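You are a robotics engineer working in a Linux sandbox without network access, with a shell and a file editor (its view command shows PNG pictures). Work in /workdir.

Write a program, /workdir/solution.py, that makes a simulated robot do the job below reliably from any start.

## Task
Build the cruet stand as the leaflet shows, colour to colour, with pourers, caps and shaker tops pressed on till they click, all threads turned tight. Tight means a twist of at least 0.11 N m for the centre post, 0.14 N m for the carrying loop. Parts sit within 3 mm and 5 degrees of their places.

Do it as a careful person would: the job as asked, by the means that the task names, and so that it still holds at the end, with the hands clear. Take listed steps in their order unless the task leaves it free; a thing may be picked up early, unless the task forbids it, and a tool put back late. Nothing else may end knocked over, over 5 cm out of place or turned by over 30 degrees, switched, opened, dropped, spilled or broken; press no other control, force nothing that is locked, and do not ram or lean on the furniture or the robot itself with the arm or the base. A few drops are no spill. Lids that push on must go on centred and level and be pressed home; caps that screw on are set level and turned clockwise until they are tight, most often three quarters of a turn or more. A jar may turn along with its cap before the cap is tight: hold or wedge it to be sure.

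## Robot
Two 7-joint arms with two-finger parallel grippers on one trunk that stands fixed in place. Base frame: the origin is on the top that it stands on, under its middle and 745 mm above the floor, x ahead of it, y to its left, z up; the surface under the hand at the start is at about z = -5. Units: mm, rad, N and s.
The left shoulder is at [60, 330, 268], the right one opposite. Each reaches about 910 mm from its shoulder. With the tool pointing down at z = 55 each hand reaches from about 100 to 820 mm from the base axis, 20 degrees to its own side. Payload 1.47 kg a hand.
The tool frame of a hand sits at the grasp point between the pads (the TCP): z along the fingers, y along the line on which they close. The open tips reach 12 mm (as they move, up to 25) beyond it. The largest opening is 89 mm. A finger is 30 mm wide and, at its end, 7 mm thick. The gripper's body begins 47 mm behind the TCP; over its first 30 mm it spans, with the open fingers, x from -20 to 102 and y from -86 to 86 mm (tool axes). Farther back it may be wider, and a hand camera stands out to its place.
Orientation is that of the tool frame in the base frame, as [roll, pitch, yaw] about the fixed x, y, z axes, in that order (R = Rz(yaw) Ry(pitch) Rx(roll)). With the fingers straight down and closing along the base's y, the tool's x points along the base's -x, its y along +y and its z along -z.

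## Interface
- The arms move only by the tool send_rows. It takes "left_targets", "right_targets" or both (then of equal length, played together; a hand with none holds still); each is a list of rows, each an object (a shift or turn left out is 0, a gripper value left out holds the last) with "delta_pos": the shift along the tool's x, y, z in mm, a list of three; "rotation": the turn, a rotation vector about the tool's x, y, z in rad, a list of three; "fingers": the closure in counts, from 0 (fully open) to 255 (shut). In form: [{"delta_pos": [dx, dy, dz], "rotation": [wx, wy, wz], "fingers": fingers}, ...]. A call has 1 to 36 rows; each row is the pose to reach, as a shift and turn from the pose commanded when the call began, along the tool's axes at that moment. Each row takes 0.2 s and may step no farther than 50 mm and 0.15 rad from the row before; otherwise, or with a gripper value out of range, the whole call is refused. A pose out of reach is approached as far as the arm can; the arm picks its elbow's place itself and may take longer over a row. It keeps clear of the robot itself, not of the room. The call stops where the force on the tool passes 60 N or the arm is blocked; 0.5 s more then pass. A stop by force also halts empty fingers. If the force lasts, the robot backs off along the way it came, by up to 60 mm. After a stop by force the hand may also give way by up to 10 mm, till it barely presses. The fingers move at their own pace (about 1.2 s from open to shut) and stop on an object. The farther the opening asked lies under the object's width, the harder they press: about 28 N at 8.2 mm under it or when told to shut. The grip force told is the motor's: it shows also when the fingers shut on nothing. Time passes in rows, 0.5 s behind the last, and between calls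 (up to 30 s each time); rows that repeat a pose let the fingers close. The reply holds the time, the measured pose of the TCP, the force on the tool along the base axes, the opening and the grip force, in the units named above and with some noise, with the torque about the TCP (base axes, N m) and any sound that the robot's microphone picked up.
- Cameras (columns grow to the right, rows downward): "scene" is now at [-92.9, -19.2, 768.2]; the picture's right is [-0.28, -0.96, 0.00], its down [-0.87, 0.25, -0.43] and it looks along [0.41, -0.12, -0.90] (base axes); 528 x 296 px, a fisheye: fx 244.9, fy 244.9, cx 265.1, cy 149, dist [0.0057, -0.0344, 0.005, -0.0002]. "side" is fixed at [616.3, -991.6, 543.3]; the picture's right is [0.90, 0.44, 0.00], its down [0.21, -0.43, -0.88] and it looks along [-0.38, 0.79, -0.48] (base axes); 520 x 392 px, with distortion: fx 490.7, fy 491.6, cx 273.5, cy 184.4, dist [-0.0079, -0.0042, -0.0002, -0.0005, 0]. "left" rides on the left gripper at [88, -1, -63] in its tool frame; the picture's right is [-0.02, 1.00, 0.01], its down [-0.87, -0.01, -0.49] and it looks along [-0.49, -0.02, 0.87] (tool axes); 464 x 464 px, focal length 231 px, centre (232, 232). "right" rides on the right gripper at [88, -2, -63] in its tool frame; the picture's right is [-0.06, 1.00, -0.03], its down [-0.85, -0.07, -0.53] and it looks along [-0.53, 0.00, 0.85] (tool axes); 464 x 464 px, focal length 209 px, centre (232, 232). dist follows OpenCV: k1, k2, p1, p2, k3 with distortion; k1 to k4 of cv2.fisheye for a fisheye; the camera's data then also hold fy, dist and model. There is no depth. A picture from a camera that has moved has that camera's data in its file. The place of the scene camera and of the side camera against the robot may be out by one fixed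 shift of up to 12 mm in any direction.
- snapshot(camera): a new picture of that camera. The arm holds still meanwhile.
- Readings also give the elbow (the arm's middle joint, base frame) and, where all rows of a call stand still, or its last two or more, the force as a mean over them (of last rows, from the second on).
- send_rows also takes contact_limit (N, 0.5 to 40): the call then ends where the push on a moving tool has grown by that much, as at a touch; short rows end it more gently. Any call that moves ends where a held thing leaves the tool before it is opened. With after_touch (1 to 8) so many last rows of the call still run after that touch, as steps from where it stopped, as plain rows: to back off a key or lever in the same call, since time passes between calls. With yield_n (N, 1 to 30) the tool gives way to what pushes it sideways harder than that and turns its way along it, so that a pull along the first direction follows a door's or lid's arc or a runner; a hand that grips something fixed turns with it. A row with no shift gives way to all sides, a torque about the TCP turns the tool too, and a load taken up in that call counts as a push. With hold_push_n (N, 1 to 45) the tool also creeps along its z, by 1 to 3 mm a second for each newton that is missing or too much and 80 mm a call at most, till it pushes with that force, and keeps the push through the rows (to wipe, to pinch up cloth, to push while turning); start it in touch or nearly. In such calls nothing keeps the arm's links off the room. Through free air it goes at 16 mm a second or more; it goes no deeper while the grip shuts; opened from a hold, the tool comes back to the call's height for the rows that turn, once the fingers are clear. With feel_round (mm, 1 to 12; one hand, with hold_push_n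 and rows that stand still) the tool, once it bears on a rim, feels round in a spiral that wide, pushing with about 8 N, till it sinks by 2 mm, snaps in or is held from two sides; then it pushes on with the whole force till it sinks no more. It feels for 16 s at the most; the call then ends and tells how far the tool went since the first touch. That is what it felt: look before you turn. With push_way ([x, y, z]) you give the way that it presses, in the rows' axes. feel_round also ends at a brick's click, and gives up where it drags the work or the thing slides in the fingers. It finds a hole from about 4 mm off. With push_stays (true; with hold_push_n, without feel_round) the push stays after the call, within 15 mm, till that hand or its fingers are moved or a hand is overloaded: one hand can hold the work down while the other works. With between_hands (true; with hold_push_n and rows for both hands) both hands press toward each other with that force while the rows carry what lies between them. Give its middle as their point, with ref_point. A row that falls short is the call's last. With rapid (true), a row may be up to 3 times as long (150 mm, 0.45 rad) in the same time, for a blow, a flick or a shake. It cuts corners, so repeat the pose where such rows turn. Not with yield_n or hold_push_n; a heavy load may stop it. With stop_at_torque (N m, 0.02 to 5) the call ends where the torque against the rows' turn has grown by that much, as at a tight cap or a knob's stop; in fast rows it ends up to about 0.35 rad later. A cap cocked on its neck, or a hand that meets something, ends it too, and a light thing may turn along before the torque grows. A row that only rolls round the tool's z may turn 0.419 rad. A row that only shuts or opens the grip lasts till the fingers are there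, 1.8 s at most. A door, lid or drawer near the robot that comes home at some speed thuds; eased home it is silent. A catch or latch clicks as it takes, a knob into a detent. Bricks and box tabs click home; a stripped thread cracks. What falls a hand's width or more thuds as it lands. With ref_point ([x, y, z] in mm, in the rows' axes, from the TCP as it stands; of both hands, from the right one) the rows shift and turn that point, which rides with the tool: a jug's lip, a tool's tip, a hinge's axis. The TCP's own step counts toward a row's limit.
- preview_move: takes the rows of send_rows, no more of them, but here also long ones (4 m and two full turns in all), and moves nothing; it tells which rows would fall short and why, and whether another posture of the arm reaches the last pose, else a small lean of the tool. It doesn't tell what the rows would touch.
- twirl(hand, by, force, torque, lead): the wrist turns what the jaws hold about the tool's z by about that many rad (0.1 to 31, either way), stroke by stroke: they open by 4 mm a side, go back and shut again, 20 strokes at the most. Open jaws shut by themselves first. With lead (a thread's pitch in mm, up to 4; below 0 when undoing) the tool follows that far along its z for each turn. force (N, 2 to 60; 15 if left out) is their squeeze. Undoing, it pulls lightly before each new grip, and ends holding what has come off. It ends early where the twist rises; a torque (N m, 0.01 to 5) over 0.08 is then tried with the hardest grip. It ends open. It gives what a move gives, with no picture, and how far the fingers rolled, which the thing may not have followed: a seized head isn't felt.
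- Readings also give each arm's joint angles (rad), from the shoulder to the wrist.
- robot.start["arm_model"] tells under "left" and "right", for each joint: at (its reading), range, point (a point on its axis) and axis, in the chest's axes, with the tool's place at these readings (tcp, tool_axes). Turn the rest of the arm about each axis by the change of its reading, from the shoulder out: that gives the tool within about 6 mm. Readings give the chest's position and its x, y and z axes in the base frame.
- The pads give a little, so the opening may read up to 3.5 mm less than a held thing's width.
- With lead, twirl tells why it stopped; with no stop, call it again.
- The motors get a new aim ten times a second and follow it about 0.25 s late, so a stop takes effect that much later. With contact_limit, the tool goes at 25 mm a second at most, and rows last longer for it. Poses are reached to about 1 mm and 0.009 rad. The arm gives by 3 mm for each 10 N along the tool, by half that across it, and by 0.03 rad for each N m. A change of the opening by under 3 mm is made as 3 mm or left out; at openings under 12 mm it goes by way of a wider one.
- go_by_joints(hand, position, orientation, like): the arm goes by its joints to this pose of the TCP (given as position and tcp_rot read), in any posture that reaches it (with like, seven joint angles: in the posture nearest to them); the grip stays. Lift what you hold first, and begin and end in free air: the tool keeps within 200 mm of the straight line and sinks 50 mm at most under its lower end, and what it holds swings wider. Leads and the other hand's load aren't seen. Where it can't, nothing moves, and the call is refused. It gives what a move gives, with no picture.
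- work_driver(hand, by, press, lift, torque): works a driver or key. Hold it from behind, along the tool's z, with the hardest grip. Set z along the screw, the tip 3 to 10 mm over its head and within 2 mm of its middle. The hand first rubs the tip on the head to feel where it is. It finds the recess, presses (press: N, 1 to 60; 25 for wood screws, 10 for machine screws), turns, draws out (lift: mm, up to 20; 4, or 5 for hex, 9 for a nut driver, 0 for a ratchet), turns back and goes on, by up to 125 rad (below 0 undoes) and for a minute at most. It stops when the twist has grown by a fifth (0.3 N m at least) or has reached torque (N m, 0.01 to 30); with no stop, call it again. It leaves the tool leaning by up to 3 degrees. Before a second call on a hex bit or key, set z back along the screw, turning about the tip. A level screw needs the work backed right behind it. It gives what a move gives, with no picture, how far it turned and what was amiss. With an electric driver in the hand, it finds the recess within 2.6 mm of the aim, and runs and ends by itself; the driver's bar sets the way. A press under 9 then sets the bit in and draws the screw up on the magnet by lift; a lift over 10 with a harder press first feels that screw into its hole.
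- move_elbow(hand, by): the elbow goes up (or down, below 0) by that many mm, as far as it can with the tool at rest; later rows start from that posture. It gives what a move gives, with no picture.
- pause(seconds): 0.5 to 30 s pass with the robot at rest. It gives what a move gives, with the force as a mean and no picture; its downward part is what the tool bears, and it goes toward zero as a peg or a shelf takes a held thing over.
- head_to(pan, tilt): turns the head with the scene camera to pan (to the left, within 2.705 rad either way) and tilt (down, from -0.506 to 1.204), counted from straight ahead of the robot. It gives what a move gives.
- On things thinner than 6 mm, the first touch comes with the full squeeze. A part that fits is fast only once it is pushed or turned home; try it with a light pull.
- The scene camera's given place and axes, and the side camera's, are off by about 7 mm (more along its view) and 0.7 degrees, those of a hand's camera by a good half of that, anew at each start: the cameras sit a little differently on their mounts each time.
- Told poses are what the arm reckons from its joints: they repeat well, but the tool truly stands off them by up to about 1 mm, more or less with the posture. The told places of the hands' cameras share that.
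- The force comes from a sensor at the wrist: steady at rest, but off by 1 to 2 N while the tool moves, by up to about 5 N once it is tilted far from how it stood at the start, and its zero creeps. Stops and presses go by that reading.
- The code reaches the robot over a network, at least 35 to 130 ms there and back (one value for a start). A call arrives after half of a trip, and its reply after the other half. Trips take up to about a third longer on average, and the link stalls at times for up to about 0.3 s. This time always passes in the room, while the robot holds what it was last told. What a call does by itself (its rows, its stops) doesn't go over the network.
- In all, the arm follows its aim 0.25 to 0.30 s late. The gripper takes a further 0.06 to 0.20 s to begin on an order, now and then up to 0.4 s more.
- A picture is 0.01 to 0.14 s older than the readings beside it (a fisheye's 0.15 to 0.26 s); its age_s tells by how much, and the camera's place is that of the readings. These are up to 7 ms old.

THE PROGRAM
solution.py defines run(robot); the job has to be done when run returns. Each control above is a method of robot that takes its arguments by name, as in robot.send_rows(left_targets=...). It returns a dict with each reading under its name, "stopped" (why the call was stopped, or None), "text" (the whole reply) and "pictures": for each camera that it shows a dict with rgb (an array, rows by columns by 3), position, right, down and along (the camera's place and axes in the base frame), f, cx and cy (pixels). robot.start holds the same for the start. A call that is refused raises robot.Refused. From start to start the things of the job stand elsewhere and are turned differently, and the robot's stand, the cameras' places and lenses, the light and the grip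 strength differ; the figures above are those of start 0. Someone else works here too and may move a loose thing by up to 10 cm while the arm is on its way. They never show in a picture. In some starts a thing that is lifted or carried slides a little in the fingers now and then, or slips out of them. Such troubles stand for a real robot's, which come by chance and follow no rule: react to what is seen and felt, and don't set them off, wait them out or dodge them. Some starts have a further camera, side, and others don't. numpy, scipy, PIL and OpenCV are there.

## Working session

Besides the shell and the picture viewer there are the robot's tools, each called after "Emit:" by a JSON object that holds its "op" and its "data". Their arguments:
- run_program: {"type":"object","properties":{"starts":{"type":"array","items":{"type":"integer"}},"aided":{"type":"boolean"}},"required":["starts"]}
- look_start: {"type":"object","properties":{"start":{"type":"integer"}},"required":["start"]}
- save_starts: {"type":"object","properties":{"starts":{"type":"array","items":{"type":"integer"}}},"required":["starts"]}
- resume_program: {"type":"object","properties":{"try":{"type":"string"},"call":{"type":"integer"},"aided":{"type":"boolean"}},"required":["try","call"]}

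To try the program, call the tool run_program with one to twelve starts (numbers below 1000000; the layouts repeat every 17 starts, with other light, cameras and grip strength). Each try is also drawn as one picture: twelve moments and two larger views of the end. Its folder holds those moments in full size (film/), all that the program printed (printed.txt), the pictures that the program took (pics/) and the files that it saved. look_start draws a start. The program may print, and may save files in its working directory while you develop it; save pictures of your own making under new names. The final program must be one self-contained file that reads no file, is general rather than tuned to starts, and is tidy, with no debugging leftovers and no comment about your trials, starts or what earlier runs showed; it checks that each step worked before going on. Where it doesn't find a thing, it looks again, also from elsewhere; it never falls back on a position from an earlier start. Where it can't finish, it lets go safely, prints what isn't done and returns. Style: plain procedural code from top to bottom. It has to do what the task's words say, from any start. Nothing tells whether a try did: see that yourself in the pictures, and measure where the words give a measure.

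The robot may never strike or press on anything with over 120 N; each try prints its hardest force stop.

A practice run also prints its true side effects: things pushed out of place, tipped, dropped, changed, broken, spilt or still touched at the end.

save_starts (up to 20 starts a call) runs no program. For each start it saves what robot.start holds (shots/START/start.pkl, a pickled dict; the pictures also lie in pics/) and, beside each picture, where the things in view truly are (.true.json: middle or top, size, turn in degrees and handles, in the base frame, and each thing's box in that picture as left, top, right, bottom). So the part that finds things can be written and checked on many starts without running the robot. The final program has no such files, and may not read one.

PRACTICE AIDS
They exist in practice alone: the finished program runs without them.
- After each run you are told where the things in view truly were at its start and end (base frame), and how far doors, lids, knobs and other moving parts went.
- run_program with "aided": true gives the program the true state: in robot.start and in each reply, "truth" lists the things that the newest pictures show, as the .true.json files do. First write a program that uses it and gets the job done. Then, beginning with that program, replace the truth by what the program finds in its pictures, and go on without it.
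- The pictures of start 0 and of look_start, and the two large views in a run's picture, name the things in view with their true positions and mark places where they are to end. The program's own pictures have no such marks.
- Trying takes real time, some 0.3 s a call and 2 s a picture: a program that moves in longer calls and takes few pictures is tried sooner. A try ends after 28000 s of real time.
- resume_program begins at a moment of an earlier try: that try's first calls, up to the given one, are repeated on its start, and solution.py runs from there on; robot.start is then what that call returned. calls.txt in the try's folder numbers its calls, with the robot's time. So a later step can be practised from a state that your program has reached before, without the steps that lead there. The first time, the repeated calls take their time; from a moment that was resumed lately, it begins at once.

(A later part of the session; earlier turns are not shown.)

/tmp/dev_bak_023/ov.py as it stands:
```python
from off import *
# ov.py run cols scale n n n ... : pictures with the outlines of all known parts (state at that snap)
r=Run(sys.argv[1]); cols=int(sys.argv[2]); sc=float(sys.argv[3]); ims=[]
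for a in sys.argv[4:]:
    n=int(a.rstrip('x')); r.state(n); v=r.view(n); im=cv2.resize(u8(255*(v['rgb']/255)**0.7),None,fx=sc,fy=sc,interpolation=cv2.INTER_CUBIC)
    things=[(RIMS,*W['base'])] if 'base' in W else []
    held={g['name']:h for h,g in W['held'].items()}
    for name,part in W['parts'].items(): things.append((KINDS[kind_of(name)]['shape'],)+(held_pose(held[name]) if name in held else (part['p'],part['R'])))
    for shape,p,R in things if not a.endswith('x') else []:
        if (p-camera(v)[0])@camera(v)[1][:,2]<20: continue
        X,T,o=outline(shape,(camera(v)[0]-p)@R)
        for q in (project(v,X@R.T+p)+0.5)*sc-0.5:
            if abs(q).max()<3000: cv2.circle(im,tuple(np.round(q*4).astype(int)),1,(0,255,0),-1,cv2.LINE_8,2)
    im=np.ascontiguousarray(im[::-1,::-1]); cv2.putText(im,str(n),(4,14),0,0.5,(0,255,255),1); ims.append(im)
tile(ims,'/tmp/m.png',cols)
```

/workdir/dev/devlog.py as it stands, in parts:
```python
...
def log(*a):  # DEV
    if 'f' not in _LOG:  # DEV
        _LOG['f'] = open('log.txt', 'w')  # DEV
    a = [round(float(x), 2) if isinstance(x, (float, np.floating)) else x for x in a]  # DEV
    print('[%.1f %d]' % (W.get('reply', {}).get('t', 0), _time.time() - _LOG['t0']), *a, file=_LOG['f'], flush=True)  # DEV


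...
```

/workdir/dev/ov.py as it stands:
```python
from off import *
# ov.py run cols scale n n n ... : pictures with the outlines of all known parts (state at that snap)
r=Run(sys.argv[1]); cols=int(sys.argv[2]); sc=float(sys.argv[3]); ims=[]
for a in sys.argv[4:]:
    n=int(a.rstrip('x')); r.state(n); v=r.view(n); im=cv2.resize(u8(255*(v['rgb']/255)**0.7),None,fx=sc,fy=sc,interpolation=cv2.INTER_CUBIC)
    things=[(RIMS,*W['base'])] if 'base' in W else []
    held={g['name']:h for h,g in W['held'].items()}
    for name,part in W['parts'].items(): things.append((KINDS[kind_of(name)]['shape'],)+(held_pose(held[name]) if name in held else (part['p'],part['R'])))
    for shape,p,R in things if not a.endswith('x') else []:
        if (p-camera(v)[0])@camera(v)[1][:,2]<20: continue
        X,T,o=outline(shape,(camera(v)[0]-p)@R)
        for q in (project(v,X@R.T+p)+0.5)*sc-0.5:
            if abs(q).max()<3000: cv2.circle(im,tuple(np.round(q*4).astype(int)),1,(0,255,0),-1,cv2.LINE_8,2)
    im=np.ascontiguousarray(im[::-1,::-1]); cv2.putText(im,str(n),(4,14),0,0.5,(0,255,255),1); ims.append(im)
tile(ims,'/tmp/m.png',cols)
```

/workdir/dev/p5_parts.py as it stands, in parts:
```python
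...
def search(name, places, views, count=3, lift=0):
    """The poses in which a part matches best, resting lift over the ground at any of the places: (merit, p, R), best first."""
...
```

```bash
cd /workdir/dev; ./ls2 $(cd ../runs; ls -d 031*) | grep -v review | cut -c1-230
```

```text
# 031_start100
900 blue pourer 0: M0.49 <L,90,0.0,4.0,6.3,8.0> S0.51 H0.0/0.45 H1.5/0.37 p8 *snap I0.68 [0.44 0.66 -1.66]
950 red pourer 0: M0.54 <R,-45,1.2,2.1,8.8,9.7> S0.52
985 red pourer 1: M0.55 <L,-45,0.0,0.0,0.7,1.8> S0.49 H-0.5/0.49 H-0.5/0.44 p1 *snap I0.59 [-0.58 -0.36 -1.03]
1130 blue cap 0: M0.7 <R,-45,1.2,0.6,7.0,8.2> S0.04
1150 blue cap 1: M0.07 A M0.69 <R,-45,1.6,2.1,8.7,9.7> S0.65
1203 blue cap 2: M0.7 <L,-45,0.0,0.6,2.3,3.7> S0.75 H-1.5/0.64 H-0.5/0.62 *snap p-0 I0.68 [-0.06 -0.39 -0.26]
1248 red cap 0: M0.1 A M0.74 <R,-113,0.0,5.4,10.1,11.7> S0.75 REACH
1306 red cap 1: M0.62 <L,-45,0.0,0.6,2.3,4.0> S0.72 H-1.0/0.51 H2.0/0.71 *snap p-1 I0.63 [-0.1 -0.19 -0.19]
# 031_start102
329 loop 0: M0.66 <R,-60,0.0,0.8,3.5,4.6> S0.58 H-2.0/0.54 H-0.5/0.58 {stud 6.2} p5 TQ t.12 t.12 t.3 t.34 I0.36 [0.53 -0.16 -0.4 ]
1086 yellow cap 0: M0.69 <R,-45,1.6,0.6,7.2,8.3> S0.74
1138 yellow cap 1: M0.62 <R,-35,0.0,0.9,2.7,3.7> S0.7 H1.5/0.58 H-1.0/0.61 *snap p-1 I0.59 [0.3 -0.18 -0.01]
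1190 blue cap 0: M0.71 <R,-100,0.0,4.5,5.0,6.8> S0.72
1223 blue cap 1: M0.75 <R,-45,0.0,0.6,2.5,3.7> S0.72 H-1.0/0.7 H-0.5/0.5 p1 *snap I0.67 [0.53 0.04 -0.12]
1274 red cap 0: M0.6 <L,-45,-1.6,0.6,7.9,9.2> S0.64 REACH
1311 red cap 1: M0.64 <R,-35,0.0,0.9,2.7,3.6> S0.67 H2.0/0.59 H0.0/0.51 p1 *snap I0.59 [-0.21 -0.12 -0.44]
1364 orange top 0: M0.66 <R,-20,0.0,1.8,2.0,3.5> S0.02
1375 orange top 1: M0.03 A M0.74 <R,-20,0.0,1.8,2.0,3.7> S0.53 H-0.5/0.62 H0.0/0.55 p2 PRESS *snap I0.68 [1.8 1.23 0.57]
# 031_start103
306 loop 0: M0.55 <R,-68,0.0,1.5,4.3,6.0> S0.5 H0.0/0.44 H-0.5/0.48 {stud 7.8} p6 TQ t.07 t.09 t.12 t.16 t.2 t.25 I0.41 [0.43 0.36 -0.44]
822 yellow pourer 0: M0.5 <L,-45,0.0,0.0,1.8,3.0> S0.01
834 yellow pourer 1: M0.01 A M0.48 <L,-45,0.0,0.0,1.7,2.8> S0.51 H0.0/0.49 H0.0/0.55 p1 *snap I0.58 [1.37 -0.21 -0.45]
894 blue pourer 0: M0.54 <L,-35,1.6,3.6,10.3,11.0> S0.5 STOP(the held thing left the tool) NOROUTE NOROUTE NOROUTE NOROUTE
937 blue pourer 1: REFUSED M0.57 <L,125,0.0,6.3,8.1,11.2> S0.38
1000 blue pourer 2: M0.62 <L,-45,0.0,0.0,1.7,2.8> S0.56 H-2.0/0.38 H0.0/0.54 *snap p-0 I0.46 [0.35 0.41 -0.46]
1038 red pourer 0: M0.52 <L,-45,0.0,3.0,7.9,9.0> S0.5 H2.5/0.41 *thud STOP(the held thing left the tool)
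1062 red pourer 1: A M0.55 <R,-45,0.0,0.0,1.3,3.0> S0.5 H3.0/0.41 H-0.5/0.49 *snap p-0 I0.61 [-0.24 -0.48 -0.55]
1167 yellow cap 0: M0.08 A M0.75 <L,75,0.0,3.0,5.2,7.2> S0.7 H0.5/0.77 H-0.5/0.48 p1 *snap I0.6 [0.28 0.23 -0.11]
1293 red cap 0: M0.71 <L,-45,0.0,0.6,3.5,4.6> S0.75 H-0.5/0.68 *thud STOP(the held thing left the tool)
1322 red cap 1: A M0.64 <L,90,0.0,4.0,5.8,8.0> S0.62 H0.0/0.69 H0.0/0.43 p1 *snap I0.6 [0.16 -0.46 0.42]
# 031_start105
317 loop 0: M0.6 <R,-60,0.0,0.7,1.9,2.9> S0.56 H-3.0/0.4 H-1.0/0.58 {stud 7.3} p6 TQ t.13 t.22 t.24 I0.55 [-0.26 -0.13 -0.24]
841 yellow pourer 0: M0.56 <R,-60,1.6,0.8,6.1,6.7> S0.57
876 yellow pourer 1: M0.54 <R,-45,0.0,0.0,2.4,3.8> S0.57 H-2.0/0.53 H-0.5/0.49 p1 *snap I0.62 [0.22 0.14 -0.5 ]
1060 yellow cap 0: NOROUTE REFUSED M0.72 <R,-35,-1.2,0.9,10.8,12.5> S0.75
1108 yellow cap 1: M0.69 <L,-35,0.0,0.9,2.1,4.7> S0.71 H0.5/0.7 H0.5/0.68 p1 *snap I0.65 [0.37 0.02 0.11]
1162 blue cap 0: M0.73 <R,-125,-0.8,5.8,14.7,16.8> S0.63
1199 blue cap 1: M0.67 <L,-60,0.0,1.5,2.8,4.5> S0.76 H-0.5/0.52 H-0.5/0.49 p1 *snap I0.73 [0.35 0.19 -0.1 ]
1247 red cap 0: STOP(the arm was blocked; the com) M0.7 <R,-35,0.0,4.5,10.8,11.9> S0.72 REACH {grip failed 30.8 27.63}
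1285 red cap 1: M0.74 <R,60,1.2,2.8,9.8,10.7> S0.61 REACH
1321 red cap 2: M0.68 <L,-45,0.0,0.2,1.8,3.7> S0.75 H-3.0/0.75 H-0.5/0.71 p0 *snap I0.66 [0.79 -0.41 0.11]
# 031_start107
327 loop 0: M0.58 <R,-60,0.0,0.2,3.3,5.0> S0.6 H0.5/0.32 H-1.0/0.42 {stud 6.6} p6 TQ t.12 t.13 t.31 t.36 I0.47 [0.5 0.08 -1.35]
688 yellow cruet 0: M0.55 <R,-20,0.0,0.0,0.1,1.2> S0.51 STOP(the held thing left the tool)
711 yellow cruet 1: M0.5 <R,-20,0.0,0.0,0.2,1.1> S0.5 H-2.0/0.49 H-1.5/0.5 p0 I0.47 [0.79 0.71 0.67]
747 blue cruet 0: M0.47 <L,-30,0.0,0.3,0.6,0.9> S0.39 H0.5/0.4 H0.0/0.51 p6 p6 p6 p6 p6 p6 I0.5 [0.37 0.17 1.32]
865 black pourer 0: M0.54 <L,100,0.0,7.7,8.3,8.9> S0.55
900 black pourer 1: M0.54 <L,-45,0.0,0.0,1.4,2.2> S0.51 H-4.0/0.46 H1.5/0.49 *snap p1 I0.5 [-1.07 0.07 -0.06]
1227 red cap 0: M0.74 <L,-45,0.0,0.6,3.3,4.2> S0.74 H0.0/0.64 *thud STOP(the held thing left the tool)
1257 red cap 1: A M0.67 <R,-75,0.0,5.3,7.6,9.1> S0.58 H0.0/0.61 H0.5/0.62 *snap p-1 I0.6 [-0.27 0.9 -0.41]
# 031_start113
310 loop 0: M0.63 <R,-60,0.0,0.0,1.0,2.2> S0.56 H0.5/0.41 H0.0/0.49 {stud 7.6} p6 TQ t.08 t.07 t.07 t.36 t.42 I0.44 [0.12 -0.05 -0.33]
971 black cap 0: M0.79 <L,148,0.0,0.0,0.3,9.6> S0.76
1032 black cap 1: M0.72 <R,-45,0.0,0.6,1.7,3.9> S0.7 H0.0/0.52 H1.0/0.81 p1 *snap I0.67 [-0.4 0.85 -0.96]
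1090 yellow cap 0: M0.76 <R,60,-1.6,3.7,8.0,8.7> S0.71
1129 yellow cap 1: M0.65 <L,-45,0.0,0.6,2.1,3.4> S0.77 H-0.5/0.64 H0.0/0.78 p1 *snap I0.69 [0.71 0.19 -0.26]
1265 red cap 0: M0.73 <L,148,0.0,0.2,0.4,9.0> S0.57 {grip failed 31.2 5.76}
1316 red cap 1: M0.75 <L,-122,0.0,0.3,3.7,10.6> S0.72
1375 red cap 2: M0.69 <R,-45,0.0,0.6,2.5,3.8> S0.7 H-0.5/0.61 H1.0/0.65 p1 *snap I0.69 [0.11 -0.8 -0.81]
# 031_start114
324 loop 0: M0.61 <R,-76,0.0,5.6,6.4,7.9> S0.59 H-1.0/0.48 H0.5/0.4 {stud 7.7} p6 TQ t.08 t.09 t.15 t.35 I0.44 [-0.26 0.11 -0.5 ]
614 black cruet 0: M0.57 <L,75,0.0,4.0,4.3,6.1> S0.53 H-1.5/0.43 H0.5/0.38 p5 p39 p2 I0.56 [-0.73 -0.13 -1.06]
711 blue cruet 0: M0.18 A M0.67 <R,75,0.0,4.0,5.2,6.8> S0.59
768 blue cruet 1: M0.57 <L,-20,0.0,0.0,0.8,1.6> S0.54 H-0.5/0.64 H2.5/0.52 p-1 I0.57 [-0.39 -0.18 0.25]
848 black pourer 0: M0.58 <R,-45,1.6,0.0,6.8,7.6> S0.46
887 black pourer 1: M0.49 <R,-45,0.0,0.2,1.8,2.8> S0.55 H-1.5/0.59 H0.5/0.54 p2 *snap I0.48 [0.24 -0.08 -0.94]
973 blue pourer 0: M0.59 <L,-45,-1.6,0.0,5.4,6.3> S0.51
1005 blue pourer 1: M0.59 <R,-45,0.0,0.0,1.5,2.6> S0.57 H-2.5/0.46 H0.0/0.4 p1 *snap I0.63 [0.77 0.6 -0.18]
# 031_start117
104 post 0: M0.57 <L,0,0.0,0.0,0.8,1.0> S0.61 H-1.0/0.62 H-2.0/0.52 p3 TQ t.05 t.06 t.06 t.11 t.1 t.14 t.14 t.23 t.37 I0.49 [0.1 -0.17 -0.05]
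557 orange shaker 0: M0.52 <L,-20,0.0,0.0,0.2,1.5> S0.48 H-2.0/0.5 H-1.5/0.47 p5 p13 p4 p4 p3 p3 I0.55 [-2.3 -5.55 2.24]
657 green shaker 0: M0.56 <R,-20,0.0,0.0,0.5,7.3> S0.54 H-1.0/0.55 H-1.0/0.51 p9 p5 p14 p12 p4 p4 I0.52 [0.26 0.83 -1.72]
758 black cruet 0: M0.55 <R,-20,0.0,0.0,0.1,0.6> S0.52 H0.5/0.51 H1.0/0.59 p10 p39 p6 p37 p5 p4 I0.56 [-2.54 -0.58 1.22]
839 yellow cruet 0: M0.51 <L,-20,0.0,0.0,0.1,1.3> S0.49 H0.5/0.53 H0.5/0.47 p8 p5 p5 p13 p5 p5 <L,-20,0.0,1.4,2.3,2.8> S0.38 I0.46 [4.87 0.12 1. ]
1009 red cruet 0: M0.52 <R,-20,0.0,0.0,0.1,1.5> S0.49 H0.5/0.5 H0.5/0.54 p10 p10 p5 p10 p1 I0.51 [2.04 3.41 1.02]
1094 black pourer 0: M0.56 <R,-45,0.0,0.0,3.2,4.2> S0.46 H-3.0/0.45 H-1.5/0.52 p9 p9 PRESS <R,-20,0.0,0.7,1.4,1.6> S0.25 I0.34 [-4.41 -4.19 -0.59]
1205 black pourer 1: I0.3 [-0.65 0.19 0.81]
1225 black pourer 2: I0.3 [0.32 -0.34 0.53]
1246 black pourer 3: I0.32 [-0.34 0.14 0.09]
1266 black pourer 4: I0.32 [0.15 0.02 0.42]
1287 black pourer 5: I0.33 [0.31 -0.87 -0.29]
1309 yellow pourer 0: M0.49 <R,-45,0.0,0.0,1.7,2.9> S0.5 H-1.5/0.41 H-1.0/0.43 *snap p-1 <R,-45,0.0,0.4,0.8,2.7> S0.26 <R,-45,0.0,0.7,1.5,2.0> S0.37 I0.57 [1.86 -1.65 -0.66]
1395 blue pourer 0: M0.45 <L,90,0.0,4.0,6.5,8.1> S0.03
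1410 blue pourer 1: M0.03 A M0.56 <L,90,0.0,4.1,8.1,10.6> S0.51 H-0.5/0.37 H1.0/0.49 *snap p-2 I0.68 [-0.01 -1.01 -1.75]
1497 red pourer 0: M0.47 <R,-35,1.6,3.9,10.5,11.9> S0.6 REACH {grip failed 50.7 5.61}
1518 red pourer 1: M0.56 <R,-35,1.6,10.3,16.7,18.2> S0.59 REACH {grip failed 45.6 7.95}
1539 red pourer 2: M0.51 <R,-35,1.6,12.1,19.1,20.0> S0.52 REACH
1574 red pourer 3: M0.55 <L,-45,0.0,0.0,1.8,3.6> S0.51 H-3.0/0.47 H-1.5/0.51 *snap p-1 <L,-20,0.0,0.5,1.4,2.7> S0.27 I0.56 [-2.41 -7.41 0.35] <R,-45,0.0,0.0,1.1,1.4> S0.4 I0.56 [2.9 0.72 -1.03]
1673 black pourer 0: I0.26 [-0.46 3.9 3.08]
1690 black pourer 1: I0.27 [0.02 0.56 2.47]
1707 black pourer 2: I0.27 [-0.43 -1.12 2.22]
1723 black pourer 3: I0.25 [0.29 0.08 2.46]
1740 black pourer 4: I0.25 [-0.23 0.18 2.79]
1756 black pourer 5: I0.26 [0.29 0.79 2.42]
1773 yellow cap 0: M0.66 <R,-75,0.0,4.2,6.2,7.3> S0.57 H-1.5/0.6 H-1.0/0.62 p-1 *snap <R,-45,0.0,0.4,0.7,1.7> S0.57 <R,-45,0.0,0.8,1.5,2.7> S0.55 I0.71 [0.7 0.76 -0.18]
1869 blue cap 0: M0.69 <R,-45,1.2,0.6,6.9,8.1> S0.74
1908 blue cap 1: M0.74 <L,-45,0.0,0.6,2.0,3.3> S0.71 H0.5/0.72 H-0.5/0.74 p1 *snap <L,-20,0.0,0.0,0.7,1.0> S0.66 I0.67 [-0.42 2.33 -0.38]
1979 red cap 0: M0.08 A M0.83 <L,-35,0.0,1.4,3.8,4.4> S0.64 H0.5/0.83 H0.0/0.76 p1 *snap I0.64 [-0.39 -0.31 -0.26]
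2042 orange top 0: M0.71 <R,-20,0.0,1.8,2.0,3.5> S0.59 H0.0/0.73 H0.5/0.55 p9 p9 p9 p7 p10 p10 p10 p10 p9 p7 p9 p6 p10 p10 p12 I0.49 [-1.68 1.14 0.39]
2163 orange top 1: M0.76 <L,-20,0.0,1.8,2.0,3.3> S0.51 H1.5/0.6 H0.0/0.62 p5 *snap I0.75 [-2.07 -5.36 -0.48]
2379 black pourer 0: M0.29 A A A A M0.04 A M0.2 A A REFUSED M0.15 A A A REFUSED M0.3 A M0.2 A A M0.13 A M0.02 A M0.13
2561 black pourer 1: A A A A M0.07 A A M0.06 A M0.18 A A A M0.45
2666 black pourer 2: M0.19 A A A A M0.07 A M0.07 A A A A A M0.14 A M0.24 A M0.13 A M0.17 A A M0.06
2855 black pourer 3: A A A A A A A REFUSED M0.16 A A A M0.48
2946 black pourer 4: M0.17 A A A A M0.17 A A A M0.19 A REFUSED M0.17 A A M0.49
3088 black pourer 5: M0.17 A A A A M0.17 A A A REFUSED M0.11 A A M0.16 A M0.26 A M0.37
3232 black pourer 0: M0.44
3264 black pourer 1: M0.27 A M0.07 A A A M0.13 A M0.04 A M0.14 A M0.09 A REFUSED M0.25 A A M0.29 A M0.23 A A M0.14 A A M0.16
3487 black pourer 2: A A A A M0.05 A A A REFUSED M0.17 A A A M0.49
3589 black pourer 3: M0.18 A A A A M-0.01 A A A REFUSED M0.24 A A A M0.18 A A A M0.13 A M0.16 A M0.16
3766 black pourer 4: A A A A M0.13 A M0.14 A M0.06 A A REFUSED M0.15 A A M0.28 A M0.31 A A M0.17 A M0.15 A M0.11
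3942 black pourer 5: A A A A M0.15 A M0.04 A M0.13 A REFUSED M0.19 A A A M0.49
# 031_start119
304 loop 0: M0.64 <R,-60,0.0,0.7,3.4,4.8> S0.58 H-2.0/0.47 H-1.0/0.54 {stud 7.3} p6 TQ t.1 t.09 t.16 t.26 t.32 I0.4 [0.13 -0.05 0.11]
1024 yellow cap 0: M0.22 A M0.61 <R,-45,0.0,0.6,3.5,4.5> S0.74 H0.0/0.49 H-0.5/0.77 p1 *snap I0.57 [0.54 -0.49 0.44]
1155 red cap 0: M0.62 <L,-45,-1.6,0.7,7.9,9.3> S0.65 REACH
1189 red cap 1: M0.59 <R,-35,0.0,0.9,2.7,3.6> S0.7 H-1.0/0.59 H1.0/0.47 p1 *snap I0.63 [0.64 0.34 0.12]
# 031_start122
328 loop 0: M0.69 <R,-60,0.0,1.3,2.7,3.7> S0.64 H2.0/0.42 H1.0/0.46 {stud 7.6} p6 TQ t.13 t.13 t.28 t.34 I0.51 [-0.44 -0.44 -1.26]
795 black pourer 0: M0.58 <R,-45,1.6,0.0,7.4,8.2> S0.58
828 black pourer 1: M0.58 <L,-45,0.0,0.0,1.9,3.4> S0.55 H-1.0/0.58 H0.0/0.46 *snap p-0 I0.49 [1.23 0.04 -0.67]
870 yellow pourer 0: M0.54 <R,-60,1.6,0.8,6.1,6.7> S0.58
906 yellow pourer 1: M0.48 <R,-45,0.0,0.0,3.0,4.5> S0.52 H-1.5/0.44 H-0.5/0.53 *snap p-0 I0.61 [-3.55 1.66 -0.48]
956 blue pourer 0: M0.45 <L,-60,0.0,0.7,3.1,3.9> S0.51 H-1.0/0.55 H-1.0/0.49 p10 p-1 *snap I0.62 [2.59 -1.51 -1.12]
1101 yellow cap 0: NOROUTE REFUSED M0.71 <R,-35,-1.2,4.5,10.5,12.3> S0.7
1150 yellow cap 1: M0.69 <L,-45,0.0,0.6,2.0,5.0> S0.77 H-4.0/0.63 H-0.5/0.56 p1 *snap I0.64 [0.27 0.04 -0.36]
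1212 blue cap 0: M0.67 <R,-125,-0.8,5.5,14.4,16.9> S0.59
1248 blue cap 1: M0.7 <L,-60,0.0,1.5,2.7,4.2> S0.68 H0.0/0.59 H-0.5/0.51 p1 *snap I0.7 [-0.78 -0.08 -0.58]
1302 red cap 0: M0.67
1311 red cap 1: M0.59
1352 red cap 2: M0.59
1390 red cap 3: STOP(the arm was blocked (forearm) M0.62
1435 red cap 4: M0.58
1474 red cap 5: M0.59
1510 red cap 0: M0.58
1546 red cap 1: M0.61
1583 red cap 2: M0.56
1620 red cap 3: REFUSED M0.58
1657 red cap 4: M0.58
1692 red cap 5: M0.62
1835 green top 0: M0.69 <R,-15,0.0,1.4,1.8,7.3> S0.59 H-1.0/0.73 H-1.0/0.7 p6 p1 *snap I0.63 [-2.47 2.21 0.16]
1924 red cap 0: STOP(the arm was blocked (forearm) M0.66
1943 red cap 1: M0.57
1982 red cap 2: M0.57
2021 red cap 3: M0.49
2058 red cap 4: STOP(the arm was blocked (forearm) M0.69
2106 red cap 5: M0.59
2144 red cap 0: M0.47
2181 red cap 1: STOP(the arm was blocked (forearm) M0.64
2229 red cap 2: M0.58
2268 red cap 3: M0.56
2303 red cap 4: M0.59
2341 red cap 5: M0.58
# 031_start124
109 post 0: M0.53 <L,0,0.0,0.0,0.4,0.7> S0.56 H-2.0/0.53 H0.0/0.44 p3 TQ t.07 t.09 t.08 t.11 t.11 t.2 t.15 t.09 t.13 t.11 t.13 t.1 t.19 t.14 I0.47 [0.15 0.11 0.04]
257 post 1: TQ t.16 t.13 t.15 t.21 t.25 I0.47 [0.05 0.19 0.05]
377 loop 0: M0.59 <R,-60,0.0,0.3,3.1,4.7> S0.63 H-1.0/0.35 H-1.0/0.39 {stud 7.3} p6 TQ t.09 t.08 t.23 t.26 I0.42 [1.92 -0.67 -1.44]
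1008 red pourer 0: NOROUTE M0.61 <L,-45,0.0,4.8,7.3,8.3> S0.56 H-2.5/0.41 H0.0/0.36 *snap p-1 I0.6 [0.49 0.78 -0.04]
# 031_start130
107 post 0: M0.54 <L,0,0.0,0.0,0.6,0.8> S0.52 H-2.0/0.51 H-1.5/0.56 p2 TQ t.08 t.08 t.1 t.15 t.11 t.14 t.13 t.16 t.12 t.15 t.19 t.19 t.21 I0.51 [-0.57 0.4 -0.44]
322 loop 0: M0.59 <R,-52,0.0,0.1,1.2,2.4> S0.46 H1.5/0.37 H1.0/0.39 {stud 6.9} p6 TQ t.14 t.14 t.27 t.31 I0.49 [-0.2 -0.14 -0.63]
598 green shaker 0: M0.56 <R,-20,0.0,0.0,0.2,2.0> S0.11
610 green shaker 1: M0.05 A M0.5 <R,-20,0.0,0.0,0.2,2.4> S0.52 H-1.5/0.51 H-1.0/0.43 p-2 I0.51 [0.06 -0.12 -1.38]
824 black pourer 0: M0.53 <R,-45,0.0,0.0,3.7,5.2> S0.63 H-1.0/0.37 H-0.5/0.43 p10 p10 p1 *snap I0.56 [3.16 -0.15 -0.78]
1016 black cap 0: M0.69 <L,148,0.0,0.0,0.3,8.9> S0.75
1077 black cap 1: M0.72 <R,-35,0.0,0.9,2.5,3.7> S0.8 H-2.0/0.62 H-0.5/0.67 p1 *snap I0.62 [-1.64 0.33 -0.71]
1129 yellow cap 0: M0.73 <R,75,-1.2,3.1,7.5,8.6> S0.64
1161 yellow cap 1: M0.6 <L,-45,0.0,1.0,2.8,4.1> S0.72 H-1.5/0.59 H-0.5/0.68 p-0 *snap I0.66 [-0.35 0.38 -0.81]
1272 red cap 0: REFUSED M0.76 <R,-45,0.0,0.6,4.7,6.0> S0.73 H-1.0/0.66 *thud STOP(the held thing left the tool)
1299 red cap 1: A M0.71 <L,-45,1.2,0.6,7.2,8.7> S0.71
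1341 red cap 2: M0.6 <L,-45,0.0,1.0,2.5,3.8> S0.74 H-2.5/0.54 H1.5/0.61 p-0 *snap I0.7 [2.88 -2.66 -0.65]
```

```bash
cd /workdir/runs; grep "\] base \|calibrated\|== \|\] plate \|\] lean \|INSPECT" 031_start117/log.txt | head -56 | cut -c1-170 | sed 's/  */ /g'; cd ../dev; ./ls1 031_start117 | head -7 | cut -c1-200
```

```text
[7.5 5] base 3.38 [304. -72. 18.]
[39.8 38] calibrated [308.05 -80.74 24.47] -4.15 0.63 [ 1.07 -2.29 6.84 0.24 -0.7 -0.45] [-2.25 -1.32 -6.7 0.21 -0.11 -2.05]
[59.6 64] calibrated [308.07 -80.67 24.43] [ 0.46 -2.34 7.28 0.29 -0.49 0.91] [-2.3 -1.39 -6.18 0.29 -0.16 -1.61]
[104.6 284] calibrated [308.02 -80.75 24.66] [ 0.1 -2.08 6.63 0.35 -0.22 1.03] [-2.19 -1.27 -6.12 0.31 -0.21 -1.64]
[104.6 284] == post 0
[255.2 462] base 0.88 [-0.06 -0.94 -0.18] -4.54
[255.2 462] INSPECT post 0.49 [ 0.1 -0.17 -0.05] 0.08 [31, 32]
[255.2 462] == plate 0
[294.2 500] base 0.49 [ 0.15 -0.33 -0.1 ] -4.47
[294.2 500] plate 0.65 [-0.61 0.22 29.49] -63.82
[294.2 501] INSPECT plate 0.58 [-0.6 0.16 -0.75] 0.24 [38, 39]
[294.2 501] == sleeve 0
[334.8 539] base 0.62 [ 0.36 0.67 -0.24] -4.53
[334.8 540] plate 0.71 [ 0.6 -0.23 29.82] -57.49
[334.8 540] INSPECT sleeve 0.68 [ 0.27 -0.43 0.74] 0.28 [45, 46]
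[334.8 540] == loop 0
[557.0 844] base 0.57 [ 2.08 1.05 -0.89] -4.53
[557.0 845] plate 0.68 [ 0.45 -0.14 28.79] -58.1
[557.0 845] INSPECT loop 0.47 [-0.21 -0.33 -0.66] 0.33 [53, 54]
[557.0 845] == orange shaker 0
[657.4 984] plate 0.66 [ 0.76 1.17 28.97] -59.65
[657.4 985] lean orange shaker 0.44 0.5 [ 0.06 -0.1 0.99]
[657.4 985] INSPECT orange shaker 0.55 [-2.3 -5.55 2.24] 1.07 [60, 61]
[657.4 985] == green shaker 0
[758.5 1126] plate 0.73 [-0.5 1.88 29.53] -61.02
[758.5 1126] lean green shaker 0.52 0.53 [-0.01 0.12 0.99]
[758.5 1126] INSPECT green shaker 0.52 [ 0.26 0.83 -1.72] 0.54 [67, 68]
[758.5 1126] == black cruet 0
[839.7 1260] plate 0.68 [ 1.49 -1.28 29.12] -61.93
[839.7 1260] lean black cruet 0.49 0.42 [0.05 0.11 0.99]
[839.7 1260] INSPECT black cruet 0.56 [-2.54 -0.58 1.22] 1.11 [74, 75]
[839.7 1260] == yellow cruet 0
[942.2 1443] plate 0.78 [ 0.09 -0.65 29.93] -63.32
[942.2 1444] lean yellow cruet 0.32 0.47 [0.12 0.01 0.99]
[965.4 1476] plate 0.79 [ 0.19 -0.09 30.01] -64.91
[965.4 1476] lean yellow cruet 0.47 0.44 [0.1 0.07 0.99]
[965.4 1476] INSPECT yellow cruet 0.46 [4.87 0.12 1. ] 0.4 [84, 85]
[965.4 1476] == blue cruet 0
[1009.1 1535] plate 0.44 [ 0.26 0.47 29.07] -65.17
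[1009.1 1535] lean blue cruet 0.47 0.39 [-0.01 0.12 0.99]
[1009.1 1535] INSPECT blue cruet 0.54 [-1.05 4.86 0.17] 0.26 [91, 92]
[1009.1 1535] == red cruet 0
[1094.9 1670] plate 0.34 [-0.54 -0.95 28.97] -65.77
[1094.9 1670] lean red cruet 0.51 0.4 [-0.01 0.12 0.99]
[1094.9 1670] INSPECT red cruet 0.51 [2.04 3.41 1.02] 0.23 [98, 99]
[1094.9 1670] == black pourer 0
[1180.3 1814] plate 0.27 [ 0.13 -1.42 29.05] -65.18
[1180.3 1814] lean black cruet 0.12 0.37 [-0.09 -0.16 0.98]
[1205.3 1836] plate 0.31 [ 0.22 -1.33 28.89] -65.19
[1205.3 1837] lean black cruet 0.36 0.3 [-0.11 0.04 0.99]
[1205.3 1837] INSPECT black pourer 0.34 [-4.41 -4.19 -0.59] 0.14 [108, 109]
[1205.3 1837] == black pourer 1
[1225.8 1852] plate 0.4 [ 0.32 -0.63 29.19] -65.74
[1225.8 1852] lean black cruet 0.3 0.32 [-0.09 -0.08 0.99]
[1225.8 1852] INSPECT black pourer 0.3 [-0.65 0.19 0.81] 0.06 [110, 111]
[1225.8 1852] == black pourer 2
# 031_start117

104 post 0: M0.57 <L,0,0.0,0.0,0.8,1.0> S0.61 H-1.0/0.62 H-2.0/0.52 p3 STOP(the torque grew by the amoun) t.05 t.06 t.06 t.11 t.1 t.14 t.14 t.23 t.37 I0.49 [0.1 -0.17 -0.05]
255 plate 0: M0.65 <L,0,0.0,0.4,2.1,4.7> S0.54 H-2.0/0.42 H-2.5/0.35 p-1 I0.58 [-0.6 0.16 -0.75]
294 sleeve 0: M0.82 <R,0,0.0,0.0,0.3,1.8> S0.72 H-0.5/0.65 H-1.0/0.71 p-1 I0.68 [0.27 -0.43 0.74]
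334 loop 0: M0.61 <R,-60,0.0,1.3,3.0,3.9> S0.62 H-1.5/0.57 H-1.0/0.52 {stud 6.5} p5 STOP(the torque grew by the amoun) t.1 t.18 t.24 t.28 I0.47 [-0.21 -0.33 -0.66]
557 orange shaker 0: M0.52 <L,-20,0.0,0.0,0.2,1.5> S0.48 H-2.0/0.5 H-1.5/0.47 p5 p13 p4 p4 p3 p3 I0.55 [-2.3 -5.55 2.24]
```

```bash
cd /workdir/runs; awk '/== orange shaker 0/,/== green shaker 0/' 031_start117/log.txt | cut -c1-135 | sed 's/  */ /g' | grep -A22 "in hand orange shaker -1.5" | sed 's/stopped in row/ST/'; awk '/== sleeve 0/,/== loop 0/' 031_start117/log.txt | cut -c1-135 | sed 's/  */ /g' | grep -A9 "in hand sleeve -1.0"; python - <<'EOF'
import re,glob,numpy as np
for d in sorted(glob.glob('028*')+glob.glob('03[01]*')):
    out=[]
    for l in open(d+'/log.txt'):
        if '== orange shaker' in l or '== black cruet' in l: break
        m=re.search(r'\] (base|plate) (\S+) \[(.*?)\] (\S+)',l)
        if m and m[1]=='base': b=float(m[4])
        if m and m[1]=='plate': out.append(round((float(m[4])-b+30)%60-30,1))
    print(d.split('start')[1],out,end='; ')
EOF
```

```text
[578.1 865] in hand orange shaker -1.5 0.47
[579.0 866] . left [254.4 -50.8 203. ] e [ 0.01 0.01 -0.38] F [ 0.4 0. -0.9] T [0. 0.08 0.01] w 40.1 28.0
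[584.5 871] . left [254.4 -50.7 110. ] e [ 0.01 0.11 -0.38] F [ 0.2 -0.1 -0.6] T [0.01 0.05 0.02] w 40.1 27.5
[586.0 874] . left [255.6 -49.7 105.7] e [-1.83 -4.77 5.32] F [ 0.1 -1.1 -1. ] T [-0.08 0.09 -0.01] w 40.1 27.9 ST 4 (
[587.2 876] . left [255.3 -49.9 106.4] e [-2.13 -4.97 6.02] F [ 0.3 -1.4 -0.7] T [-0.09 0.1 0. ] w 40.1 28.2 ST 3 (
[588.7 879] . left [255.1 -49.2 101.4] e [-2.33 -4.27 19.02] F [ 0. -2.7 -1. ] T [-0.11 0.11 -0.01] w 40.1 27.8 ST 4 (
[590.1 881] . left [255.6 -49.8 98.4] e [-1.83 -4.87 16.02] F [-0.7 -3.6 -1.2] T [-0.17 0.14 -0.01] w 40.1 28.1 ST 4 (
[591.4 884] . left [255.4 -49.3 96.7] e [-2.03 -4.37 14.32] F [ 0.1 -1.3 -0.7] T [-0.05 0.11 0. ] w 40.1 28.0 ST 3 (
[592.9 887] . left [255.5 -49.3 92.2] e [-1.93 -4.37 9.82] F [-0.1 -2.6 -1. ] T [-0.09 0.05 -0.01] w 40.1 28.2 ST 5 (
[594.1 889] . left [255.7 -49.3 92.4] e [-1.73 -4.37 10.02] F [-0.5 -2.9 -0.6] T [-0.08 0.14 0. ] w 40.1 27.7 ST 3 (
[594.1 889] poke 0 0 4.8 [-3.04 -5.88 0. ]
[595.5 891] . left [255.6 -47.6 130.3] e [-0.1 1.7 -1.08] F [ 0.4 0. -0.9] T [0. 0.08 0. ] w 40.1 27.4
[596.4 892] . left [252.3 -48.6 130.9] e [-0.03 1.45 -0.48] F [ 0.6 -0.2 -0.9] T [0.03 0.11 0.02] w 40.1 28.5
[598.2 895] . left [253.1 -49.4 110.7] e [0.77 0.65 0.32] F [ 3.2 -1.8 -0.3] T [-0.08 -0.05 0.01] w 40.1 27.8
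[599.6 898] . left [253.7 -48.8 106.9] e [-1.67 -4.63 6.52] F [ 1.3 -2.9 -0.9] T [-0.12 0.04 0.01] w 40.1 28.1 ST 4 (
[601.0 900] . left [253.8 -48.6 105.8] e [-1.57 -4.43 5.42] F [ 1.4 -3.4 -0.7] T [-0.12 0.01 0.02] w 40.1 28.0 ST 3 (
[602.3 903] . left [253.7 -48.4 105.8] e [-1.67 -4.23 5.42] F [ 1.4 -2.9 -0.5] T [-0.11 0.05 0.02] w 40.1 28.3 ST 3 (
[603.9 906] . left [253.6 -48.6 100.1] e [-1.77 -4.43 17.72] F [ 1.3 -3. -0.7] T [-0.12 0.01 0.01] w 40.1 27.9 ST 5 (
[605.1 908] . left [253.9 -48.3 100.5] e [-1.47 -4.13 18.12] F [ 1.7 -3.5 -0.9] T [-0.14 0.03 0.01] w 40.1 28.3 ST 3 (
[605.1 908] poke -1 0 12.62 [-3.04 -5.88 0. ]
[606.3 910] . left [253.3 -45.5 129.9] e [-0.6 2.8 -1.48] F [ 0.4 -0.2 -0.8] T [0.02 0.09 0.01] w 40.1 27.6
[607.1 911] . left [256.5 -49. 130.2] e [ 0.05 2.57 -1.18] F [ 0.4 -0.1 -1. ] T [0.01 0.07 0.01] w 40.1 27.9
[609.0 914] . left [256.1 -49.3 109.7] e [-0.35 2.27 -0.68] F [ 0.2 -0.3 -0.8] T [0. 0.09 0.01] w 40.1 27.8
[316.2 520] in hand sleeve -1.0 0.71
[317.2 521] . right [308.1 -82.3 262.4] e [-0.09 -0.33 -0.21] F [ 0.2 -0.2 -0.4] T [0.03 0.02 0.01] w 24.1 27.9
[324.8 530] . right [308.3 -81.8 148.1] e [0.11 0.17 5.49] F [ 0.6 0.5 -0.2] T [ 0.05 -0.01 0.01] w 24.1 28.2 stopped in row 35 (r
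[325.8 532] . right [308.5 -81.6 147.9] e [0.31 0.37 5.29] F [ 0.2 -0.1 0.3] T [0.03 0.02 0.01] w 24.1 28.2 stopped in row 2 (right
[325.8 532] poke 0 0 -0.71 [0. 0. 0.]
[327.1 533] . right [308.5 -81.7 147.9] e [ 0. -0.1 0. ] F [ 0.3 -0.2 0. ] T [0.03 0.04 0.01] w 30.9 0.1
[327.9 534] . right [308.6 -81.9 151.1] e [ 0.1 -0.3 0.2] F [ 0.1 -0.4 -0.2] T [0.06 0. 0.01] w 30.9 0.0
[329.1 535] . right [308. -82.1 195.9] e [-0.4 -0.63 0. ] F [ 0.2 0.3 -0.3] T [-0.03 0.01 0.01] w 30.9 0.3
[330.3 536] . right [307.6 -82.8 240.7] e [-0.05 -0.5 -0.34] F [ 0.1 -0.3 -0.3] T [0.03 0.02 0. ] w 30.9 0.2
[331.9 536] . right [307.5 -82.6 240.7] e [-0.15 -0.3 -0.34] F [ 0.2 -0.3 -0.2] T [0.04 0.03 0. ] w 88.7 0.0
48 [-0.6, -0.6, -0.9]; 49 [1.2, 1.2, 1.8]; 50 [0.8, 1.1, 1.0]; 51 [0.9, 1.0, 0.8]; 52 [-0.7, -0.8, -0.6]; 53 [-0.8, -0.9, -1.0]; 54 [0.5, 0.2, 0.1]; 55 [-2.4, -2.3, -2.2]; 56 [0.9, 0.9, 0.9]; 61 [-1.1, -1.1, -2.0]; 62 [0.1, -0.1, 0.0]; 64 [-0.4, -0.6, -0.5]; 57 [0.7, 0.9, 0.6]; 59 [-1.1, -0.9, -0.8]; 60 [-0.5, -0.5, -0.6]; 63 [1.0, 0.9, 2.0]; 65 [-0.6, -0.7, -0.6]; 67 [0.4, 0.6, 0.5]; 69 [-0.4, -0.5, -1.7]; 70 [-0.6, -0.5, -0.4, -0.7]; 72 [1.4, 4.9, 4.4]; 75 [-0.5, -0.7, -0.7]; 78 [0.2, 0.2, 0.3]; 81 [-0.7, -0.7, -0.8]; 100 [0.6, 0.7, -2.3]; 102 [0.6, 0.5, 0.7]; 103 [-0.7, -0.3, -0.8]; 105 [0.6, 1.1, 0.9]; 107 [0.6, 0.6, 0.3]; 113 [-0.3, -0.4, -0.3]; 114 [0.9, 0.9, 0.8]; 117 [0.6, 7.0, 6.4]; 119 [0.7, 0.7, 0.8]; 122 [-3.1, -2.9, -3.0]; 124 [0.6, 0.6, -0.7]; 130 [-0.3, -2.1, -1.8]; 
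```

```bash
cd /workdir/runs; grep -h -B2 "arm was blocked" 031_start122/log.txt 031_start105/log.txt | sed 's/  */ /g' | cut -c1-330 | head -12;  grep -h "arm was blocked" 031_start105/log.txt | sed 's/  */ /g' | cut -c1-430; echo; grep -h "out of reach" 031*/log.txt | sed 's/  */ /g' | cut -c1-400; awk '/== red cap 0/,/== red cap 2/' 031_start122/log.txt | grep "grip \|measured" | head -12 | cut -c1-160
```

```text
[1423.4 1848] . left [177.3 382.6 54.9] e [ 0.25 -0.04 -0.09] F [-1.2 -0.3 0.4] T [ 0.08 -0.18 0.08] w 88.4 0.1
[1423.4 1849] snap 172 left
[1425.3 1850] . left [178. 384.6 58. ] e [-170.53 27.54 -202. ] F [-1.3 -0.7 0.5] T [ 0.12 -0.19 0.06] w 88.4 0.1 the left forearm leant on something, up to 46 N hardest press of base, trunk or arm so far: 46 N stopped (left hand): the arm was blocked (forearm on something outside); the commanded pose is now the measured one
--
[1931.3 2627] . left [176.6 383.3 54.5] e [ 0.05 -0.25 -0.43] F [-1.1 -0.5 0.6] T [ 0.11 -0.18 0.05] w 88.4 0.0 hardest press of base, trunk or arm so far: 46 N
[1931.3 2628] snap 225 left
[1933.2 2629] . left [178.5 385.5 57.7] e [-169.85 26.65 -202.3 ] F [-1.2 -0.9 0.6] T [ 0.15 -0.18 0.04] w 88.4 0.0 the left forearm leant on something, up to 35 N hardest press of base, trunk or arm so far: 46 N stopped (left hand): the arm was blocked (forearm on something outside); the commanded pose is now the measured one
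--
[2095.0 2869] . left [176.3 383.9 54.8] e [0.07 0.32 0.24] F [-0.6 -0.5 0.3] T [ 0.08 -0.11 0.02] w 88.4 0.1 hardest press of base, trunk or arm so far: 46 N
[2095.0 2870] snap 237 left
[2096.2 2871] . left [178.6 386.8 57.9] e [-169.63 26.75 -202.1 ] F [-0.6 -0.4 0.3] T [ 0.06 -0.11 0.03] w 88.4 0.1 the left forearm leant on something, up to 41 N hardest press of base, trunk or arm so far: 46 N stopped (left hand): the arm was blocked (forearm on something outside); the commanded pose is now the measured one
--
[1254.5 1573] . left [217.4 426.5 74.5] e [26.53 46.93 19.33] F [ 0.1 -0.3 0.6] T [0.09 0.02 0.03] w 88.8 0.0 the left forearm leant on something, up to 28 N stopped (left hand): the arm was blocked; the commanded pose is now the measured one

[1297.7 1619] . right [167.1 308.8 48.1] e [ 0.34 0.12 -21.94] F [-0.2 -0.8 0.1] T [ 0.1 -0.04 -0.04] w 18.7 28.7 right hand out of reach, approached as far as the arm can: row 2 (row 2: the arm would meet the robot's body; short by 23.0 mm and 0.0 rad)
[1299.7 1664] . left [150.2 272.1 38.3] e [ -0.24 0.27 -34.9 ] F [-0.3 0.4 0.2] T [-0.02 -0.07 0. ] w 23.0 27.8 left hand out of reach, approached as far as the arm can: row 1 (row 1: the arm would meet the robot's body; short by 15.0 mm and 0.0 rad)
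[1283.2 1599] . right [158.6 267.8 40.6] e [ 5.64 -22.36 15.22] F [-0.7 0.4 0.6] T [-0.09 -0.06 -0.12] w 30.8 0.1 right hand out of reach, approached as far as the arm can: row 3 (row 3: the arm would meet the robot's body; short by 8.0 mm and 0.0 rad)
[1312.5 1624] . right [150.4 304.7 23.2] e [ -0.27 0.17 -40.25] F [-0.8 0.4 1.3] T [-0.09 -0.13 -0.02] w 27.2 27.8 right hand out of reach, approached as far as the arm can: row 1 (row 1: the arm would meet the robot's body; short by 20.0 mm and 0.0 rad)
[1516.5 2164] . right [ 106.2 -420.7 36.3] e [ 1.83 -4.47 2.85] F [ 0.6 0.7 -0.3] T [-0.01 0.04 0.1 ] w 50.7 0.0 right hand out of reach, approached as far as the arm can: row 9 (row 9: the arm would meet the robot's body; short by 6.0 mm and 0.0 rad)
[1537.1 2184] . right [ 106.5 -422.6 37.1] e [ 2.49 -6.14 4.4 ] F [ 0.5 0.5 -0.4] T [0.02 0.03 0.08] w 45.6 0.0 right hand out of reach, approached as far as the arm can: row 9 (row 9: the arm would meet the robot's body; short by 7.0 mm and 0.0 rad)
[1560.1 2208] . right [ 107. -414.1 28.8] e [ 0.24 0.1 -38.88] F [ 0.4 0.6 -0.3] T [-0.01 0.02 0.08] w 38.8 26.4 right hand out of reach, approached as far as the arm can: row 1 (row 1: the arm would meet the robot's body; short by 19.0 mm and 0.0 rad)
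[1178.2 1571] . left [151. 272.2 38.1] e [ 0.53 -0.09 -34.82] F [-0.4 0.6 -0.8] T [0.01 0.03 0.01] w 22.8 28.3 left hand out of reach, approached as far as the arm can: row 1 (row 1: the arm would meet the robot's body; short by 14.0 mm and 0.0 rad)
[1302.8 1646] grip red cap None None
[1311.0 1652] measured red cap 0.0 0.67 0.0 [134.91 320.76   2.09] [-0.04 -1.   -0.  ] [ 0.35 -2.04 -2.31] [163, 164, 165]
[1311.0 1652] grip red cap None None
[1311.0 1653] grip red cap ('right', -60, 0.0, 1.1, 3.7, 5.2) [ 1.14  0.54  0.07  1.83 -0.64  1.02  2.25]
[1311.0 1654] grip red cap ('left', -45, 0.0, 0.2, 2.2, 4.4) [ 0.97  0.02  0.07  2.72 -1.42  0.76  2.57]
[1311.0 1655] grip red cap None None
[1311.0 1656] grip red cap ('left', 0, 0.0, 0.0, 0.6, 1.2) [ 0.52 -0.01  0.11  2.57  0.    0.58  1.15]
[1311.0 1657] grip red cap None None
[1311.0 1658] grip red cap ('right', -60, 0.0, 1.1, 3.7, 5.2) [ 1.14  0.54  0.07  1.83 -0.64  1.02  2.25]
[1311.0 1660] grip red cap ('left', -45, 0.0, 0.2, 2.2, 4.4) [ 0.97  0.02  0.07  2.72 -1.42  0.76  2.57]
[1311.0 1660] grip red cap ('left', -45, 0.0, 0.2, 2.5, 4.5) [ 0.18  0.02  0.04  2.72  1.42  0.76 -2.57]
[1311.0 1661] grip red cap ('left', -60, 0.0, 1.1, 2.1, 4.1) [ 0.98  0.22 -0.05  2.32 -0.54  0.96  2.49]
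```

```bash
cd /workdir/dev; awk '/== red cap 0/,/== red cap 1/' ../runs/031_start122/log.txt | grep "measured" | head -1; python ov.py 031_start117 3 1 104x 105x 108x 109x 110x 111x
```

```text
[1311.0 1652] measured red cap 0.0 0.67 0.0 [134.91 320.76   2.09] [-0.04 -1.   -0.  ] [ 0.35 -2.04 -2.31] [163, 164, 165]
```

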